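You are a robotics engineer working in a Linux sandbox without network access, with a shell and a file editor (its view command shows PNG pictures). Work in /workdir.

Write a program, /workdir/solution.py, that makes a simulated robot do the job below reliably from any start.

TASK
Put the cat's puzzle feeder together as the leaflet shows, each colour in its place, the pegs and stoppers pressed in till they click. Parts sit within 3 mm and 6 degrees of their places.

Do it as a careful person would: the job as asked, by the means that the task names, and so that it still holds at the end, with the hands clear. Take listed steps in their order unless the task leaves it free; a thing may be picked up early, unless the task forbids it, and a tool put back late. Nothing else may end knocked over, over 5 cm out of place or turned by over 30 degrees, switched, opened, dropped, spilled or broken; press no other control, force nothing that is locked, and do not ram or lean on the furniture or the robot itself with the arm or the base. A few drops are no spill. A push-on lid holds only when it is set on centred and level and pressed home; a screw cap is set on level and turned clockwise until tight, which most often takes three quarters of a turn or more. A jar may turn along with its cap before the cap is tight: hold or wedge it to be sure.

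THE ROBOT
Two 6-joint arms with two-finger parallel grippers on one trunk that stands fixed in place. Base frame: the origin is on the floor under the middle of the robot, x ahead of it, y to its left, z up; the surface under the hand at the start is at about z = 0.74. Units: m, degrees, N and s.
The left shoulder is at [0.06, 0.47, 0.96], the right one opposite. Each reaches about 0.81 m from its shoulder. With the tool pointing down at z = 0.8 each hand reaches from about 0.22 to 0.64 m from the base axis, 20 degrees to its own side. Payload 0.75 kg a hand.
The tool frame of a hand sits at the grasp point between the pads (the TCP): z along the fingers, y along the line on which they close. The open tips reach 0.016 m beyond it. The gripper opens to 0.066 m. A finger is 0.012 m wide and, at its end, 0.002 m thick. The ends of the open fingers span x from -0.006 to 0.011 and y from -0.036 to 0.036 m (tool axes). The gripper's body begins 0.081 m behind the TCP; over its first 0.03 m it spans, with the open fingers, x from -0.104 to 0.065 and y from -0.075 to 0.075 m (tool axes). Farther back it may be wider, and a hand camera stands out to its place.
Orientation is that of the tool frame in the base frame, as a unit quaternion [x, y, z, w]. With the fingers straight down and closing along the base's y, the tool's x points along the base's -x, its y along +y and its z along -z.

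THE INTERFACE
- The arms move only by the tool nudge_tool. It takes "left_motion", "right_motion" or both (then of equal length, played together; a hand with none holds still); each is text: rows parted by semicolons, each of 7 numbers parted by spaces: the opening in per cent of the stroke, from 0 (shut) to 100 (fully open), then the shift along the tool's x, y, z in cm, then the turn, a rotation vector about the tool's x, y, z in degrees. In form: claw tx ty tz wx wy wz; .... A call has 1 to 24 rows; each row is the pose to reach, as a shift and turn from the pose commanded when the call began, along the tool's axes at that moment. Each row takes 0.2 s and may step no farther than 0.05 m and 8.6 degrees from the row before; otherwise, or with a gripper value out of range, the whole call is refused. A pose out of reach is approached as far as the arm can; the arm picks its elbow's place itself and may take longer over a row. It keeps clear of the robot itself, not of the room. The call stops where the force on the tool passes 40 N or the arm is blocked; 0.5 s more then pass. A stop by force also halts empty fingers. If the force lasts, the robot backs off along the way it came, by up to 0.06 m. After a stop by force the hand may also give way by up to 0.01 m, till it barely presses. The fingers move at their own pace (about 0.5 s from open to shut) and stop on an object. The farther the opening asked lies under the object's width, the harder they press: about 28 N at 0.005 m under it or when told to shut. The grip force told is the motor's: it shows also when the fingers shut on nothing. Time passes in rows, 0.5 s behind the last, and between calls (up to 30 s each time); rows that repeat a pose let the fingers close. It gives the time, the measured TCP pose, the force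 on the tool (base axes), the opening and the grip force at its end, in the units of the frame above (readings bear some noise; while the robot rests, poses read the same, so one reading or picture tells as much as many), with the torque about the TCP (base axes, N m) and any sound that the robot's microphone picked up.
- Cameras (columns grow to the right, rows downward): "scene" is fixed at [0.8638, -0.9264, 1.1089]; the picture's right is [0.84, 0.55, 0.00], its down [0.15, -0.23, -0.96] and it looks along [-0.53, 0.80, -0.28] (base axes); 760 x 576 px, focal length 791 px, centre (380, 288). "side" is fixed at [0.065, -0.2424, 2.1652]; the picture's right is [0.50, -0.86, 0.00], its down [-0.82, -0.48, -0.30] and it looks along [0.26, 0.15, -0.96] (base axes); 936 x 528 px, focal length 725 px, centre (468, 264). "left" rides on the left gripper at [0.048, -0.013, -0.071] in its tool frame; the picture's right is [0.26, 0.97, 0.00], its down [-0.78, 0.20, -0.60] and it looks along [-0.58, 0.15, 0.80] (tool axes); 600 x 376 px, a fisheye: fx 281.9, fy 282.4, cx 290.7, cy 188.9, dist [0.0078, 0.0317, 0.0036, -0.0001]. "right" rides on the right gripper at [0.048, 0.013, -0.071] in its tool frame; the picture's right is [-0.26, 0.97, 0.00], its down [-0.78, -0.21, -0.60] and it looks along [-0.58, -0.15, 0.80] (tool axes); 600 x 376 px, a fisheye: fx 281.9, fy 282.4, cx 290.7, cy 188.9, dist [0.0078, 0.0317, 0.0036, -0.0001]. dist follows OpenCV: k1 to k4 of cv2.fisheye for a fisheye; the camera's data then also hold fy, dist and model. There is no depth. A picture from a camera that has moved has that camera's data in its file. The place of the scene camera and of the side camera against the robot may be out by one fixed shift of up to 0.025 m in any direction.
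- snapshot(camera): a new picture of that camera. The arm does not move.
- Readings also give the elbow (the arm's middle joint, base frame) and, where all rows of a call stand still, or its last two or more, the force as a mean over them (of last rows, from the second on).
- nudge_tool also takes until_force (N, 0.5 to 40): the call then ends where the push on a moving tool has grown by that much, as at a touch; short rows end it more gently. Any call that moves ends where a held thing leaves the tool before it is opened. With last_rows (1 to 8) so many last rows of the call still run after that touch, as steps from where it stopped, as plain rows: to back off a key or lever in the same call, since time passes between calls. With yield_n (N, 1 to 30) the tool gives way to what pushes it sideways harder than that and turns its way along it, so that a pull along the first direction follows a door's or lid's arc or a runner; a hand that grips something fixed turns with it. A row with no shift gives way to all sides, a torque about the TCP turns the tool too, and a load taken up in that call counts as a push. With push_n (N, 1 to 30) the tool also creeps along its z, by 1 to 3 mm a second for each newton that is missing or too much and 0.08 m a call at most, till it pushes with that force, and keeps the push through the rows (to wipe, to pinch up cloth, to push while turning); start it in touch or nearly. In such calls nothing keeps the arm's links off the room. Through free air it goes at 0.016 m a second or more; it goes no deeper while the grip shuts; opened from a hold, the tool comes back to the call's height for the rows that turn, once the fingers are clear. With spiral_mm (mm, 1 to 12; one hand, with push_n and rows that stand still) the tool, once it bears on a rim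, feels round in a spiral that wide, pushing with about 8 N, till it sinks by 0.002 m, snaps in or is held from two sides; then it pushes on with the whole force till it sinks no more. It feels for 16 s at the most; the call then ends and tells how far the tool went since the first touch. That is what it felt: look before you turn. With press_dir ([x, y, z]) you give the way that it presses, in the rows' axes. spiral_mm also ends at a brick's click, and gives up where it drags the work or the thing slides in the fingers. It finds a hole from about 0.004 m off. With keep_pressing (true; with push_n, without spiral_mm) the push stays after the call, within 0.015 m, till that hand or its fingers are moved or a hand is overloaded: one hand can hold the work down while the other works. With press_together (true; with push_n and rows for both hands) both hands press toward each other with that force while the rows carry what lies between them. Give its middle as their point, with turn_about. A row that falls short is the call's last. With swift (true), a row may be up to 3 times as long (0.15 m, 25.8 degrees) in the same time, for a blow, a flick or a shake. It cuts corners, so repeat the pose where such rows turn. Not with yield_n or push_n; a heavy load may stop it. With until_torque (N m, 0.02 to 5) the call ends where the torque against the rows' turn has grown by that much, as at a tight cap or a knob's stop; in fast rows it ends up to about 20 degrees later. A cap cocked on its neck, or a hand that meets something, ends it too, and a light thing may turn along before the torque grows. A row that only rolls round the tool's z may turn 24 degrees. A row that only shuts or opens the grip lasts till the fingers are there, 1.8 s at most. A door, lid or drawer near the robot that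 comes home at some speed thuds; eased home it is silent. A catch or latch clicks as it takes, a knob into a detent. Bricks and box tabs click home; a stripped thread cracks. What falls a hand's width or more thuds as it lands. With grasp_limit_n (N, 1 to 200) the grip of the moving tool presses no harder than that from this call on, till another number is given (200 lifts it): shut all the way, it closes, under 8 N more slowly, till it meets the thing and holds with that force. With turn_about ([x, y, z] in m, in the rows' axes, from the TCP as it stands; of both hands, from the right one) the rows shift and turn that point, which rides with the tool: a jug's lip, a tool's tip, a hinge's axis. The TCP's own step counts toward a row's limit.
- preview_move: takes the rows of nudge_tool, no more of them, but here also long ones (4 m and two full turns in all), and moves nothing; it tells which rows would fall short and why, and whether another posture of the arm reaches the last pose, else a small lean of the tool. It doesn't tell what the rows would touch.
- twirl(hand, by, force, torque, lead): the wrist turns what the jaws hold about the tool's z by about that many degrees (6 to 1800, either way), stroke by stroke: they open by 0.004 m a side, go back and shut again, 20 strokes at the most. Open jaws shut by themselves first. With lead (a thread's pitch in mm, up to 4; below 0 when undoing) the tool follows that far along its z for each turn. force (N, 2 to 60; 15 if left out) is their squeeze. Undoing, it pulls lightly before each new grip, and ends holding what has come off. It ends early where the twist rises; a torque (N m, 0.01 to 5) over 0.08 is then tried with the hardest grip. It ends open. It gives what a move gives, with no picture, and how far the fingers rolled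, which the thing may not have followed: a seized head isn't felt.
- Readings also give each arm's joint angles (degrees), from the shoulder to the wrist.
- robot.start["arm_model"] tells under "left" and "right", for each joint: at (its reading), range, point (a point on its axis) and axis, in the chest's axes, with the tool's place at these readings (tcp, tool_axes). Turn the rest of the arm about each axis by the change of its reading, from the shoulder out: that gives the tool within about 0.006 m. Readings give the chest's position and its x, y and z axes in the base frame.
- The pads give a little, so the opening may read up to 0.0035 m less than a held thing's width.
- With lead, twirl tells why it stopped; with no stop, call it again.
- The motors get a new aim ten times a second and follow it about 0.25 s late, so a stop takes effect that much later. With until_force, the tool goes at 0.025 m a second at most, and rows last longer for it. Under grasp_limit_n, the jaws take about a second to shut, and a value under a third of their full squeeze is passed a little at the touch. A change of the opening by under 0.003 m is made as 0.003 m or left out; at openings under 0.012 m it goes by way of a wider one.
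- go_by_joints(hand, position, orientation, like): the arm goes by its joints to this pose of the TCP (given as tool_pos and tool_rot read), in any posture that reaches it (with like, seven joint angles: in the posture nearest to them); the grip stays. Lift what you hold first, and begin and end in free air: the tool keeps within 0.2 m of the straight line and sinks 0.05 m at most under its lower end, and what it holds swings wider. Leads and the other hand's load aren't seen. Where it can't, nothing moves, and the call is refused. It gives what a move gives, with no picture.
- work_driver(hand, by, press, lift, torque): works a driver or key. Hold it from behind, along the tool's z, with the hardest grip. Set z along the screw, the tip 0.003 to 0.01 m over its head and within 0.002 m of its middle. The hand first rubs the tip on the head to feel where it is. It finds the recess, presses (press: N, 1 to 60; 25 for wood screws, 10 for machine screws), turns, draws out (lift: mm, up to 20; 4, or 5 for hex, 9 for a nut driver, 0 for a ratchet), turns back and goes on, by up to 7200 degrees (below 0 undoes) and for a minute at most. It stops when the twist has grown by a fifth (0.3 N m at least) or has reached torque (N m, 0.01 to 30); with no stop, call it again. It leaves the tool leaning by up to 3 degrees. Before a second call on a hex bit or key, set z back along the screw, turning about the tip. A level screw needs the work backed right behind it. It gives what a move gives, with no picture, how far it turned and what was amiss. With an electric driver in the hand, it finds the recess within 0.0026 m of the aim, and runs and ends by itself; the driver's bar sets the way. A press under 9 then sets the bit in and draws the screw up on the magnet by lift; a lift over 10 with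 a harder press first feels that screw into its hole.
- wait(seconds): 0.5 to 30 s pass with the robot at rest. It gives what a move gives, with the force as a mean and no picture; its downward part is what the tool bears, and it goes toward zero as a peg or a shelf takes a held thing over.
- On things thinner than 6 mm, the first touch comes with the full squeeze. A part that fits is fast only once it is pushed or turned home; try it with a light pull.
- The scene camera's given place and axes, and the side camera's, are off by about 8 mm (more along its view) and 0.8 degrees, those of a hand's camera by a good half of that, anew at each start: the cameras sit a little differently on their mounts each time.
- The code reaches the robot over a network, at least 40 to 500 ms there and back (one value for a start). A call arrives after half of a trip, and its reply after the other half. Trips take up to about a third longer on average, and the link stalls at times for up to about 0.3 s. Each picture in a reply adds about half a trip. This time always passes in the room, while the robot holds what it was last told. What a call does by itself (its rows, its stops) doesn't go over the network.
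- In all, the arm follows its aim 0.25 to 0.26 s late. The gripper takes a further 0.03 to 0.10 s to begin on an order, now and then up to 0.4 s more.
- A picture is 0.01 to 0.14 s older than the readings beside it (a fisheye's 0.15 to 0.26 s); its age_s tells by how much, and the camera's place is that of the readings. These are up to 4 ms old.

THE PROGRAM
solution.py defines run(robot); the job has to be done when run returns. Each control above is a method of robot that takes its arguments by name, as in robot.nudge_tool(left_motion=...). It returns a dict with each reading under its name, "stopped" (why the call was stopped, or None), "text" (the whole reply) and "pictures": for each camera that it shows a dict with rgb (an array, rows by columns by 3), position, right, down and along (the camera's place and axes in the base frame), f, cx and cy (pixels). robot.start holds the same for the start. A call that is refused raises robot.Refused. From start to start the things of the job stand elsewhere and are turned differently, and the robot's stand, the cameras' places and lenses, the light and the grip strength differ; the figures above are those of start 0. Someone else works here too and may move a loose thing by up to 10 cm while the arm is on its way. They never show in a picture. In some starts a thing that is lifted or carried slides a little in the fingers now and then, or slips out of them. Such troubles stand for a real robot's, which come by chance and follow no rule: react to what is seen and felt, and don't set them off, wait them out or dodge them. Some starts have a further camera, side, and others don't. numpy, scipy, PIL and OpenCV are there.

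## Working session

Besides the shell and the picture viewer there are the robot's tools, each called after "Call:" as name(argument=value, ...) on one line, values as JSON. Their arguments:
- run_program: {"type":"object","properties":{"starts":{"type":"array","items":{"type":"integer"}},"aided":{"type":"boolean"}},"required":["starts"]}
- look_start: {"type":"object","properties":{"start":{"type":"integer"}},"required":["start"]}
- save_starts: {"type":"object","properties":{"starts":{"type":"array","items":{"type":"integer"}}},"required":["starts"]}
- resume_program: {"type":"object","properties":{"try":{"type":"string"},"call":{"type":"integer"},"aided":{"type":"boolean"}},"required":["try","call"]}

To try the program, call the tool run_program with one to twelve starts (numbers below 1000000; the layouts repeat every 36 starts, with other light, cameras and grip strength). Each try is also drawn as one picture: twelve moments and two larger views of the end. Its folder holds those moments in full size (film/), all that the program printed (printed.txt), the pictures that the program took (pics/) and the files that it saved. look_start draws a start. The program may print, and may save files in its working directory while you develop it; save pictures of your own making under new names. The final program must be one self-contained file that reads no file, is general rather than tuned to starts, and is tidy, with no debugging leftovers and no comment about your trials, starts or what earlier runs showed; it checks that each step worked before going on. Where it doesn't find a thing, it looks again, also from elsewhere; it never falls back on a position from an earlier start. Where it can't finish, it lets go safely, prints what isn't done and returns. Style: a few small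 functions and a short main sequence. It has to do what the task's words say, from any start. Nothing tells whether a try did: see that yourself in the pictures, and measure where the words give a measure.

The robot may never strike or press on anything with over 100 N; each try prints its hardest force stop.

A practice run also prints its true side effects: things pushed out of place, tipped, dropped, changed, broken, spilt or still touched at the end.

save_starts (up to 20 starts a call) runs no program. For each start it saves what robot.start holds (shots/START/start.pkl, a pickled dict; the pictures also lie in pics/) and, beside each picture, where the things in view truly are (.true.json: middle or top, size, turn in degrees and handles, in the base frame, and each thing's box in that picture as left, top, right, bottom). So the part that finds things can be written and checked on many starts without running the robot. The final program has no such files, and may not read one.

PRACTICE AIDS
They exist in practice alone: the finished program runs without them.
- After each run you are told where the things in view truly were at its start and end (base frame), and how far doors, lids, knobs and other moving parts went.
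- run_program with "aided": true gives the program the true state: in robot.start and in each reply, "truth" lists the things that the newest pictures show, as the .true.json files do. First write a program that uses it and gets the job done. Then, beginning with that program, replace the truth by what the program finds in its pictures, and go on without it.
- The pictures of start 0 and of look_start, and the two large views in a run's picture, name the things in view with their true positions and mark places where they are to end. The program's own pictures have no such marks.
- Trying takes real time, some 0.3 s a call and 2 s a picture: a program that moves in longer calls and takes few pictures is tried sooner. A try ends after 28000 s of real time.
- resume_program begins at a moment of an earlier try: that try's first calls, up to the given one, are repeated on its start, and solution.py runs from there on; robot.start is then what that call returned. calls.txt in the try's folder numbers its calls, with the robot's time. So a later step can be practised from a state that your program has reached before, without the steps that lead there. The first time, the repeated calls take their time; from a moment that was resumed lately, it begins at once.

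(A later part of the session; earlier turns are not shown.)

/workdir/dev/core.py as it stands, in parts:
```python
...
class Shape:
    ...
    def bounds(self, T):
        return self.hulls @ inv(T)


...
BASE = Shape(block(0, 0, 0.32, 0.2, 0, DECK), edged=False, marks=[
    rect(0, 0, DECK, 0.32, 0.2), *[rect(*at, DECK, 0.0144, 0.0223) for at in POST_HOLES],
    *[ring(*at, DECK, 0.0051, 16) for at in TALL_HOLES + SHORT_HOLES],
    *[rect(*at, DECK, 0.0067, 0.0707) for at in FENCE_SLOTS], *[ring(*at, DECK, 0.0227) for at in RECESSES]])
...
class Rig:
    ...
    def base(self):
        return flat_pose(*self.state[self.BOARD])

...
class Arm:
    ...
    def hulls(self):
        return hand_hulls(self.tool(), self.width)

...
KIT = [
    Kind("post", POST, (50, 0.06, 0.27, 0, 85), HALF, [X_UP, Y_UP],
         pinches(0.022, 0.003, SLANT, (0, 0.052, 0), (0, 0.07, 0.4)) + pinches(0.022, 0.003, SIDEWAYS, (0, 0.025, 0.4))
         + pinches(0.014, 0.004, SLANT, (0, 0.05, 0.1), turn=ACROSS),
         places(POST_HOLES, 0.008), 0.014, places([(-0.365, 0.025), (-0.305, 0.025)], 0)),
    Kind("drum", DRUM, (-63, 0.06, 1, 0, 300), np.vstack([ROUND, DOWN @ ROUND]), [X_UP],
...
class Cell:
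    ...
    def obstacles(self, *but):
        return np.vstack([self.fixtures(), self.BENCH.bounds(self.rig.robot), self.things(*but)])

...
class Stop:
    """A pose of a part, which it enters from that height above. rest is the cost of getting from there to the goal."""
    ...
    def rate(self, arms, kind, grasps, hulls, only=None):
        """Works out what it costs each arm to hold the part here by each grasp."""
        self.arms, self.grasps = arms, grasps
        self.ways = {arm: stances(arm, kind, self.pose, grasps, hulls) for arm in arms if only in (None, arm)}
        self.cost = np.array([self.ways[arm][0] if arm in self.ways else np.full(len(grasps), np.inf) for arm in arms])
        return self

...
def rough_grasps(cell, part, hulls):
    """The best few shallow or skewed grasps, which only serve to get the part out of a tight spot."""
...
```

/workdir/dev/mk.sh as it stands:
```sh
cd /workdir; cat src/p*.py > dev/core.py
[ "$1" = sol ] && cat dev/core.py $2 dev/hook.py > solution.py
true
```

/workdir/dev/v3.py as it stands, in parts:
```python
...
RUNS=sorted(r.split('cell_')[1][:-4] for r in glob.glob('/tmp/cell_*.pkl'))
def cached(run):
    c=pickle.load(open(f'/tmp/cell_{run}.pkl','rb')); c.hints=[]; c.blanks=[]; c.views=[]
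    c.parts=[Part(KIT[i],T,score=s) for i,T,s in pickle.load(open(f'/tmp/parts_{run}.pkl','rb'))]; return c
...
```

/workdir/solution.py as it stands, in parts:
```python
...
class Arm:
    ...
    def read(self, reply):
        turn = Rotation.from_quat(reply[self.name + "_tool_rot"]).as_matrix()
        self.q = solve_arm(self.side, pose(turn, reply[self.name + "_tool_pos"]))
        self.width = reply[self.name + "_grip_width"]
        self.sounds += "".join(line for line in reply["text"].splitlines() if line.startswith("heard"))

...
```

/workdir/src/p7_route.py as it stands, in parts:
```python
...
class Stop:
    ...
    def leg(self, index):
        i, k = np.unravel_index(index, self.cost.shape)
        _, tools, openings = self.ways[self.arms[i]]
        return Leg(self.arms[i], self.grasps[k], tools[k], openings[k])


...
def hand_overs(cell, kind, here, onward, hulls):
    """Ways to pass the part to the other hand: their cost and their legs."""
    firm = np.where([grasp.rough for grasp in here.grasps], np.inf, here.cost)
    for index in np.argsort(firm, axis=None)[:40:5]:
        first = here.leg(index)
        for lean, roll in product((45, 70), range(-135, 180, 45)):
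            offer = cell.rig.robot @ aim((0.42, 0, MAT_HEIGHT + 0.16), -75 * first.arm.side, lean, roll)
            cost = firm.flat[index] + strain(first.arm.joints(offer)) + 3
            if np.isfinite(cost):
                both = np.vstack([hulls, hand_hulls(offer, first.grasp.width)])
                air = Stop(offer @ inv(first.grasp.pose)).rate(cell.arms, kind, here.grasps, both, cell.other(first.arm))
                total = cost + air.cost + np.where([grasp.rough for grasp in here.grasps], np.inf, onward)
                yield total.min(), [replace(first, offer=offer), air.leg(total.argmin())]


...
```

```bash
cd /workdir; cat dev/hook.py dev/hooks.py dev/pl.sh dev/v3.py dev/show.py dev/tools.py dev/spy.py
```

```text
# ======== development hooks
import sys as _sys, time as _time, pickle as _pickle, os as _os, traceback as _tb, functools as _ft
_sys.path.insert(0, '/workdir/dev')
import hooks as _hooks
run = _hooks.install(globals())
"Logging wrappers; patches the globals of solution.py."
import time, pickle, os, traceback, numpy as np, cv2, re
np.set_printoptions(linewidth=200,precision=1,suppress=True)
class Out(BaseException): pass
class Spy:
    def __init__(s,robot): s.r=robot; s.start=robot.start; s.Refused=robot.Refused; s.f=open('log.pkl','wb'); s.n=0; s.last=robot.start; s.on=lambda *a:0; s.put('start',{},robot.start)
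    def put(s,m,k,r):
        r=dict(r); r['pictures']={c:{a:b for a,b in p.items() if a!='rgb'} for c,p in r.get('pictures',{}).items()}
        pickle.dump((m,k,r),s.f); s.f.flush()
    def __getattr__(s,name):
        fn=getattr(s.r,name)
        def call(**k):
            r=fn(**k); s.n+=1; s.last=r; s.put(name,k,r); s.on(name,k,r); return r
        return call
def install(G):
    F=open('trace.txt','w'); S={}; os.makedirs('v',exist_ok=True); inv,carry,untwist=G['inv'],G['carry'],G['untwist']; MM=np.repeat([1e3,57.3],3)
    def log(*a): print('%4d'%S['spy'].n,*a,file=F,flush=True)
    G['log']=log
    def wrap(owner,name,before=None,after=None):
        old=owner.get(name) if isinstance(owner,dict) else getattr(owner,name,None)
        if old is None: return
        def new(*a,**k):
            t=before(*a,**k) if before else None
            r=old(*a,**k)
            if after: after(r,t,*a,**k)
            return r
        owner.__setitem__(name,new) if isinstance(owner,dict) else setattr(owner,name,new)
    def shot(tag,view,items):
        im=cv2.resize(view.rgb,None,fx=2,fy=2,interpolation=cv2.INTER_CUBIC); cell=S['cell']
        for shape,T,col,gap in [(G['BASE'],cell.rig.base,(0,255,255),.02),(G['MAT'],np.eye(4),(0,255,0),.03)]+[(a,b,(255,0,255),.012) for a,b in items]:
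            C=inv(view.pose)@T
            for u in view.project(carry(C,view.outline(shape,C,gap)[0])): cv2.circle(im,tuple(int(x) for x in ((u+.5)*2-.5)*16),14,col,-1,cv2.LINE_AA,4)
        cv2.imwrite('v/%04d_%s.jpg'%(S['spy'].n,tag),im[...,::-1])
    def on(name,k,r):
        if time.time()-S['t']>G.get('LIMIT',1500) or os.path.exists('/tmp/stop'): raise Out()
        extra=[l for l in r['text'].split('\n') if not re.match(r'(time_s|left_|right_|chest|left joints allow|right joints allow|stops so far)',l) and l.strip()]
        if extra and name!='snapshot': log('   TEXT',' | '.join(extra)[:300])
    def lean(T): return '%.0f'%(np.degrees(np.arccos(-T[2,2]))*(1 if T[2,0]<0 else -1))
    def save(tag):
        c=S['cell']; K=G['KIT']
        pickle.dump(dict(n=S['spy'].n,rig=c.rig.__dict__,leaflet=c.leaflet,parts=[(K.index(p.kind),p.pose,None if p.goal is None else [g is p.goal for g in p.kind.goals].index(True),p.score) for p in c.parts],
            arms=[dict(mount=a.mount,gains=a.gains,opening=a.opening,order=a.order,bias=a.bias,grip=a.grip,q=a.q,width=a.width,held=c.parts.index(a.held) if a.held else None) for a in c.arms]),open('v/%04d_%s.pkl'%(S['spy'].n,tag),'wb'))
    Cell,Arm=G['Cell'],G['Arm']
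    wrap(Cell,'__init__',after=lambda r,t,c,robot:S.update(cell=c))
    def complain(c,t): log('TROUBLE',t); S['T'].append('%d:%s'%(S['spy'].n,str(t)[:28]))
    Cell.complain=complain
    wrap(Cell,'look',after=lambda v,t,c,a:(S.update(view=v),(v.lost or v.fit.share<.6) and log('   look',v.fit.hits,v.fit.counts,'LOST'*len(v.lost))))
    wrap(G,'survey',after=lambda r,t,c,*a:log('survey',len(c.views),' '.join('%s%d'%(p.kind.name[:2],100*p.score) for p in c.parts),'missing',[k.name for k in G['missing'](c)]))
    wrap(G,'fit_part',before=lambda c,k,g:(log('=====',k.name,g[:3,3]*1e3),S.update(n0=S['spy'].n))[0],after=lambda r,t,c,k,g:(log('DONE' if r else 'FAILED',k.name,S['spy'].n-S['n0']),S['R'].append(k.name[:2]+('' if r else '!'))))
    wrap(G,'plan',before=lambda *a:save('plan'),after=lambda r,t,c,*a:log('plan',G['centre'](r[0])*1e3,'up',r[0].pose[2,:3],' > '.join('%s w%.0f o%.0f lean %s'%(l.arm.name,l.grasp.width*1e3,l.opening*1e3,lean(l.tool)) for l in r[1]),np.array(c.note)))
    old=G['recheck']
    def recheck(c,p,views,*a,**k):
        T=p.pose
        try: return old(c,p,views,*a,**k)
        finally:
            b=c.checked; log('  recheck %.2f'%b.score,np.array(b.info)*[100,100,1],np.array(G['offset'](p.kind,T,b.pose))*[1e3,1]); shot('check',views[-1],[(p.kind.shape,b.pose)])
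    G['recheck']=recheck
    wrap(G,'close_on',after=lambda r,t,c,p,l,tool:log('  closed w%.1f'%(l.arm.width*1e3),'miss',untwist(inv(tool)@l.arm.tool())*MM))
    def grip(f,old,c,a,v,*x,**k):
        at=G['shift'](G['TIP']); log('  grip %d/%d w%.1f'%(f.hits.sum(),f.counts.sum(),a.width*1e3),untwist(inv(at)@a.grip@inv(old)@at)*MM,'slid %.2f reg %d/%d'%(c.slid,v.fit.hits.sum(),v.fit.counts.sum())); shot('grip',v,[(a.held.kind.shape,v.pose@inv(a.mount)@a.grip)])
    wrap(G,'feel_grip',before=lambda c,a,*x,**k:a.grip,after=grip)
    wrap(G,'put',after=lambda r,t,c,*a:log('  put',np.array(c.note)*[1,1e3,1]))
    wrap(G,'hover',after=lambda r,t,c,a,*x:(S.update(ins=r[0]),log('  insert entry %.0f lean %s q'%(r[0].entry*1e3,lean(r[0].tool(0))),(a.q*57.3).round())))
    wrap(G,'let_go',before=lambda *a:S.pop('ins',0))
    def sent(r,t,a,*x,**k):
        p=S.get('ins')
        if p and p.arm is a and a.held:
            log('     at',a.miss(p.tool(p.entry),p.at())*1e3,untwist(a.tool()@inv(p.tool(0)))[3:]*57.3,'F',np.array(S['spy'].last[a.name+'_contact_force']).round())
    wrap(Arm,'go',after=sent); G['sent']=sent
    def passed(r,t,c,p,*a):
        v,f,T=c.passed; log('  passed %d/%d'%(f.hits.sum(),f.counts.sum()),f.x*MM); shot('pass',v,[(p.kind.shape,G['shift'](carry(T,p.kind.shape.middle[None])[0])@G['twist'](f.x)@G['shift'](-carry(T,p.kind.shape.middle[None])[0])@T)])
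    wrap(G,'pass_on',after=passed)
    real=G['run']
    def run(robot):
        S.update(spy=Spy(robot),T=[],R=[],t=time.time()); S['spy'].on=on; t=time.time()
        try: real(S['spy'])
        except Out: print('OUT')
        except Exception: log(traceback.format_exc()); print('CRASH',traceback.format_exc()[-300:])
        print(' '.join(S['R']),'| calls',S['spy'].n,'troubles',len(S['T']),'real %.0f cpu %.0f'%(time.time()-t,time.process_time()))
    return run
cd /workdir; sh dev/mk.sh; cd dev; export OMP_NUM_THREADS=1 OPENBLAS_NUM_THREADS=1; R=$(ls ../runs | grep -E '00[67]_'); python v3.py $(echo "$R" | head -9) > /tmp/o1 & python v3.py $(echo "$R" | tail -9) > /tmp/o2; wait; cat /tmp/o1 /tmp/o2
"Plans whole jobs offline on detected parts."
from tools import *
import pickle, core
RUNS=sorted(r.split('cell_')[1][:-4] for r in glob.glob('/tmp/cell_*.pkl'))
def cached(run):
    c=pickle.load(open(f'/tmp/cell_{run}.pkl','rb')); c.hints=[]; c.blanks=[]; c.views=[]
    c.parts=[Part(KIT[i],T,score=s) for i,T,s in pickle.load(open(f'/tmp/parts_{run}.pkl','rb'))]; return c
def job(run):
    c=cached(run); t=time.time(); line=run[9:]; last=None
    for kind,g in steps(c):
            line+=' |'+kind.name[:2]+' ' if kind is not last else ' '; last=kind
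            for hop in range(4):
                P=c.loose(kind)
                if not P: line+='none'; break
                part=choose(c,P,g,0)
                try: legs,stops=plan(c,part,g,0)
                except Trouble as e:
                    hulls=c.obstacles(part); h,e=(Stop(T).rate(c.arms,kind,kind.grasps,hulls) for T in (part.pose,c.rig.base@g))
                    line+='FAIL(%d,%d,%s up%s)'%(np.isfinite(h.cost).sum(),np.isfinite(e.cost).sum(),(part.centre*1e3).astype(int),part.pose[2,:3].round(1)); part.goal=g; break
                l=legs[-1]; i,k=c.arms.index(l.arm),stops[0].grasps.index(l.grasp); s=min(stops,key=lambda s:s.cost[i,k]+s.rest)
                pick=Stop(part.pose).rate([legs[0].arm],kind,[legs[0].grasp],c.obstacles(part)).cost.min()
                line+='>'.join(l.arm.name[0].upper() for l in legs)+'*'*l.grasp.rough+'%.0f/%.0f'%(pick,s.cost[i,k])+('' if s.goal is g else 'r' if s.entry else 'd'); part.pose=s.pose
                if s.goal is g: part.goal=g; break
    print(line,'%.0fs'%(time.time()-t),flush=True)
if __name__=='__main__':
    for run in (sys.argv[1:] or RUNS): job(run)
"show.py run cols crop n... : sheet of the hook's pictures (first at or after call n); crop f=full, c=centre"
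import sys,glob,cv2,numpy as np
from sheet import sheet
run,cols,crop=sys.argv[1],int(sys.argv[2]),sys.argv[3]; ims=[]; lab=[]
for a in sys.argv[4:]:
    if ':' in a: run,a=a.split(':')
    F=sorted(glob.glob(glob.glob(f'/workdir/runs/{run}')[0]+'/v/*.jpg')); f=[f for f in F if int(f.split('/')[-1][:4])>=int(a)][0]
    im=cv2.imread(f)[...,::-1]; lab.append(f.split('/')[-1][:-4])
    ims.append(cv2.resize(im,(600,376),interpolation=cv2.INTER_AREA) if crop=='f' else im[90:690,330:830] if crop=='c' else cv2.resize(im[90:690,330:830],None,fx=.6,fy=.6,interpolation=cv2.INTER_AREA))
sheet(ims,'/workdir/pics/a.png',cols,labels=lab)
from core import *
from spy import load
from sheet import sheet
import time, json, glob, sys
np.set_printoptions(linewidth=200,precision=2,suppress=True)
def draw(v,items,scale=1.5,gap=.012):
    im=cv2.resize(v.rgb,None,fx=scale,fy=scale,interpolation=cv2.INTER_CUBIC)
    for shape,T,*col in items:
        C=inv(v.pose)@T
        for u in v.project(carry(C,v.outline(shape,C,gap)[0])):
            cv2.circle(im,tuple(int(x) for x in ((u+.5)*scale-.5)*16),13,col[0] if col else (255,0,255),-1,cv2.LINE_AA,4)
    return im
def truth(st):
    T={}
    for f in glob.glob(f'/workdir/shots/{st%36}/pics/*.true.json'):
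        for t in json.load(open(f))['things']: T[(t['name'],tuple(t['centre']))]=t
    return list(T.values())
import pickle, time
class Spy:
    def __init__(s, robot, name='log.pkl'):
        s.r=robot; s.start=robot.start; s.Refused=robot.Refused; s.f=open(name,'wb'); s.n=0; s.put(('start',{},robot.start))
    def put(s,e): pickle.dump(e,s.f); s.f.flush()
    def __getattr__(s,name):
        fn=getattr(s.r,name)
        def call(**k):
            try: r=fn(**k)
            except s.Refused as e:
                s.put((name,k,{'refused':str(e)})); raise
            s.n+=1; s.put((name,k,r)); return r
        return call
def load(path):
    out=[]
    with open(path,'rb') as f:
        while True:
            try: out.append(pickle.load(f))
            except EOFError: return out
```

View /workdir/start0/pics/000_scene.png

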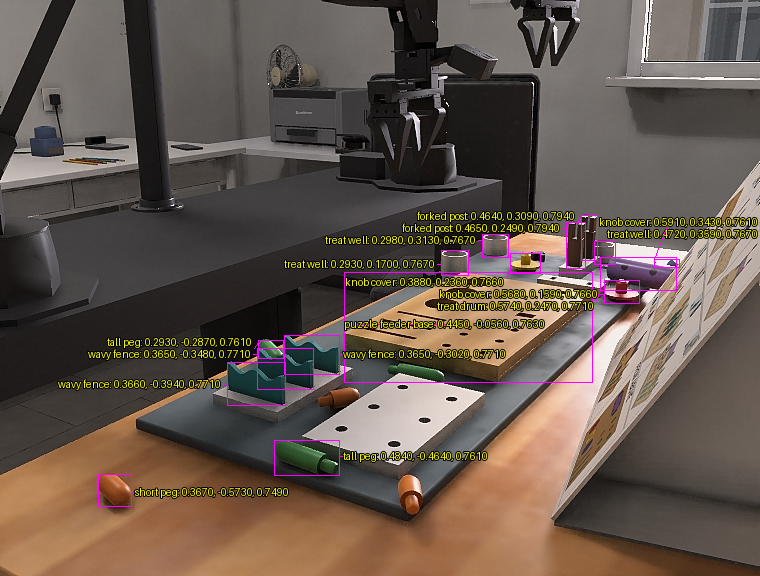

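```bash
cd /workdir; python - <<'E'
import re
p='src/p7_route.py'; s=open(p).read()
s=s.replace("""                yield total.min(), [replace(first, offer=offer), air.leg(total.argmin())]
""","""                if np.isfinite(total).any():
                    yield total.min(), [replace(first, offer=offer), air.leg(total.argmin())]
""")
open(p,'w').write(s)
E
ls /tmp/cell_*.pkl | wc -l; time sh dev/pl.sh
```

```text
18
36 |po L0/0 L1/2 |dr L1/1 |st none none |ta R3/1 R1/1dR1/1 R3/0dR1/1 |sh R1/1 R1/1 R2/1dR1/1 |fe R0/0 R0/0 R0/0 |we L0/0 L0/0 L0/1 |re L0/0 |ye L0/0 |bl L0/0 8s
37 |po L0/0 L1/1 |dr L1/0 |st L1/1 FAIL(0,43,[-73 165   0] up[-0.1  1.  -0. ]) |ta R1/1dR1/1 R1/1dR1/1 R4/1 |sh R2/2 R>L1/0 R2/2 |fe R>L1/2 R>L1/3 R>L1/11 |we L0/1 L0/4 L>R1/1 |re L1/3 |ye L0/1 |bl L0/0 13s
39 |po L0/0 L0/0 |dr L0/0 |st L>R1/1 L*6/5dL1/1 |ta R4/1 R1/1dR1/1 R*9/2dR1/1 |sh R2/1 R1/1dR1/1 R2/0dR1/1 |fe R0/0 R0/0 R0/0 |we L0/0 L0/0 L0/0 |re L0/0 |ye L0/0 |bl L0/0 12s
41 |po L0/1 L>R1/1 |dr L2/2 |st L1/0dL1/2 L>R7/0 |ta R3/1 R4/1 R7/1 |sh R2/1 R4/3 R>L6/1 |fe R0/1 R0/1 R1/1 |we R1/1 L>R0/2 L>R1/1 |re L>R1/1 |ye R2/1 |bl L0/1 16s
51 |po L0/0 L1/1dR1/1 |dr L0/1 |st L2/0dL1/1 L*5/4dR1/1 |ta R3/2 R2/1 R3/0dR1/1 |sh R>L1/2 R>L2/1 R>L4/1 |fe R>L1/4 R>L1/6 R>L1/6 |we L0/0dR1/1 L0/0dR1/1 L>R0/1 |re L0/0dR1/0 |ye L0/0dR1/0 |bl L0/0dR1/0 17s
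52 |po L0/1 L0/0 |dr L0/1 |st R1/1 FAIL(0,37,[-150  147    1] up[-0.   1.  -0.3]) |ta R2/1 R1/1dR1/1 R1/1dR1/1 |sh R1/1 R2/1 R7/1dR1/1 |fe R0/0 R0/0 R0/0 |we L0/0 L0/0 L0/1 |re L0/0 |ye L0/0 |bl L0/0 9s
56 |po L0/1 L>R1/1 |dr L>R2/1 |st L>R3/1 L3/1dR1/2 |ta R2/1 R3/1dR1/1 R>L3/0 |sh R2/1 R4/1 R>L2/1 |fe R0/0 R0/0 R1/0 |we R0/1 R1/1 L0/0dR1/1 |re R2/1 |ye R0/0 |bl L0/1 13s
58 |po L0/0 L1/1dR1/1 |dr L0/1 |st L1/1dL1/1 none |ta R1/1 L1/1dL1/1 R6/1 |sh R1/1dR1/1 R6/2 none |fe R2/9 R0/2 R>L1/2 |we R1/1 L0/0dR0/1 L0/0dR0/1 |re L0/0dR0/0 |ye R2/1 |bl L0/3 14s
60 |po L0/1 L0/0 |dr L8/1 |st R1/0dR1/1 FAIL(0,38,[-103  127    7] up[ 0.9  0.3 -0. ]) |ta R0/1dR1/1 R5/1 R3/2rR0/0 |sh R1/1 R1/1 R1/1 |fe R0/0 R0/0 R0/0 |we L0/0 L0/1 L0/0 |re L0/0 |ye L0/0 |bl L0/0 10s
64 |po L>R0/0dR1/1 L>R0/0dR1/1 |dr R3/0 |st L0/0dR2/1 L2/1dR1/1 |ta R1/3 R3/1 R1/1dR1/1 |sh R1/0dR1/1 R2/1dR1/1 R5/3 |fe R0/0 R0/0 R0/0 |we L1/3 L>R0/1 none |re L0/2 |ye L0/1 |bl L0/0 13s
66 |po L1/1 L0/0 |dr L5/1 |st L1/2 L1/2 |ta R2/1 R3/1 R1/1dR1/1 |sh R1/1dR1/1 R>L2/1 R4/0 |fe R0/0 R0/0 R0/0 |we L0/1 L0/0 L0/0 |re L0/0 |ye L0/0 |bl L0/0 8s
71 |po L1/2 L0/0 |dr L1/1 |st L3/3 L4/1 |ta R1/1 R1/1dR1/1 R2/1dR1/1 |sh R1/1 R2/3 R8/1 |fe R>L1/2 R2/5 R2/3 |we L0/1 L0/1 L0/0 |re L0/0 |ye L0/0 |bl L0/0 9s
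100 |po L>R1/0dR1/1 L>R1/1 |dr R2/0 |st R1/1dR1/1 L2/1dR1/1 |ta R2/3 R1/1dR1/1 R4/1 |sh R1/0dR1/1 R1/1dR1/1 R5/3 |fe R0/0 R0/0 R0/0 |we L0/3 L0/1 L0/1 |re L1/2 |ye L0/1 |bl L0/0 13s
72 |po L0/0 L1/1 |dr L1/1 |st L1/1 L3/1 |ta R3/1 R1/1dR1/1 R3/0dR1/1 |sh R1/1 R1/1 R2/1dR1/1 |fe R0/0 R0/0 R0/0 |we L0/0 L0/0 L0/1 |re L0/0 |ye L0/0 |bl L0/0 9s
73 |po L0/0 L1/1 |dr L1/0 |st L2/1 none |ta R4/1 R1/1dR1/1 R8/1 |sh R3/2 R>L2/0 none |fe R>L1/3 R>L1/2 R>L1/3 |we L0/1 L>R1/1 L>R1/1 |re L>R1/1 |ye L0/1 |bl L0/1 13s
75 |po L0/0 L0/0 |dr L0/0 |st L1/0dL1/1 L*6/4dL1/1 |ta R1/1dR1/1 R3/3 R*10/2dR1/1 |sh R2/1 R1/1dR1/1 R1/0dR1/1 |fe R0/0 R0/0 R0/0 |we L0/0 L0/0 L0/0 |re L0/0 |ye L0/0 |bl L0/0 11s
80 |po L0/1 L0/0 |dr L1/1 |st L1/2 L1/0dL1/1 |ta R2/1 R2/1 R7/1 |sh R1/1dR1/1 R>L2/1 R3/0dR1/1 |fe R0/0 R0/0 R0/0 |we L0/1 L>R0/1 L>R0/3 |re L0/0 |ye L0/0 |bl L0/0 11s
96 |po L0/1 L0/0 |dr L*6/3dL0/1 |st R1/0dR1/1 FAIL(0,38,[-103  127    6] up[ 1. -0.  0.]) |ta R0/1dR1/1 R4/1 R4/2rR0/0 |sh R1/1 R1/1 R1/1dR1/1 |fe R0/0 R0/0 R0/0 |we L0/0 L0/1 L0/0 |re L0/0 |ye L0/0 |bl L0/0 10s
real	1m52.682s
user	3m30.050s
sys	0m0.964s
```

```bash
cd /workdir/dev; export OMP_NUM_THREADS=1 OPENBLAS_NUM_THREADS=1; cat > y1.py <<'E'
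from v3 import *
for run in RUNS:
    c=cached(run); out=[]
    for part in c.parts:
        kind=part.kind
        built=np.vstack([k.shape.bounds(c.rig.base@g) for k in KIT[:KIT.index(kind)] for g in k.goals]+[BASE.hulls[:0]])
        later=[p for p in c.parts if KIT.index(p.kind)<KIT.index(kind)]
        def best(h):
            a=Stop(part.pose).rate(c.arms,kind,kind.grasps,h).cost.min()
            if a>4:
                r=rough_grasps(c,part,h)
                if r: a=min(a,Stop(part.pose).rate(c.arms,kind,r,h).cost.min())
            return a
        then=best(np.vstack([c.obstacles(part,*later),built]))
        if then>4.5:
            now=best(c.obstacles(part)); free=best(c.obstacles(*c.parts))
            out.append('%s%s then %.1f now %.1f free %.1f'%(kind.name[:3],(part.centre*1e3).astype(int),then,now,free))
    print(run[9:],' | '.join(out),flush=True)
E
time python y1.py
```

```text
36 
37 sto[-73 165   0] then 6.4 now 6.4 free 6.4
39 tal[203  59   9] then 8.4 now 8.4 free 7.0 | sto[-119  155   -1] then 6.4 now 6.4 free 6.4
41 tal[ 271 -143    9] then 5.1 now 5.1 free 3.7 | sho[238   0  10] then 6.2 now 5.5 free 5.2 | sto[-190   67    7] then 6.7 now 6.7 free 6.7
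51 sto[-264  160   -1] then 5.5 now 5.5 free 5.5
52 sho[ 83 188  -1] then 4.9 now 2.8 free 2.8 | sto[-150  147    1] then inf now 5.5 free 5.5
56 
58 tal[256  -4   9] then 5.9 now 5.9 free 5.7 | sho[340 -30   9] then 5.0 now 5.0 free 5.0
60 dru[-396  279    5] then 6.5 now 6.5 free 6.5 | sto[-103  127    7] then inf now 8.6 free 8.6
64 
66 dru[-244  206    7] then 5.3 now 5.3 free 5.3
71 sho[320 120   8] then 7.6 now 7.6 free 7.6
100 
72 
73 tal[208 -95   3] then 7.2 now 6.1 free 5.0
75 tal[204  60   9] then 6.7 now 6.7 free 5.8 | sto[-119  156   -1] then 6.0 now 5.8 free 5.8
80 tal[293 130   8] then 4.6 now 4.6 free 4.6
96 dru[-397  278    7] then 5.5 now 5.5 free 5.5 | sto[-103  127    6] then inf now 10.1 free 10.1
real	0m13.944s
user	0m13.751s
sys	0m0.184s
```

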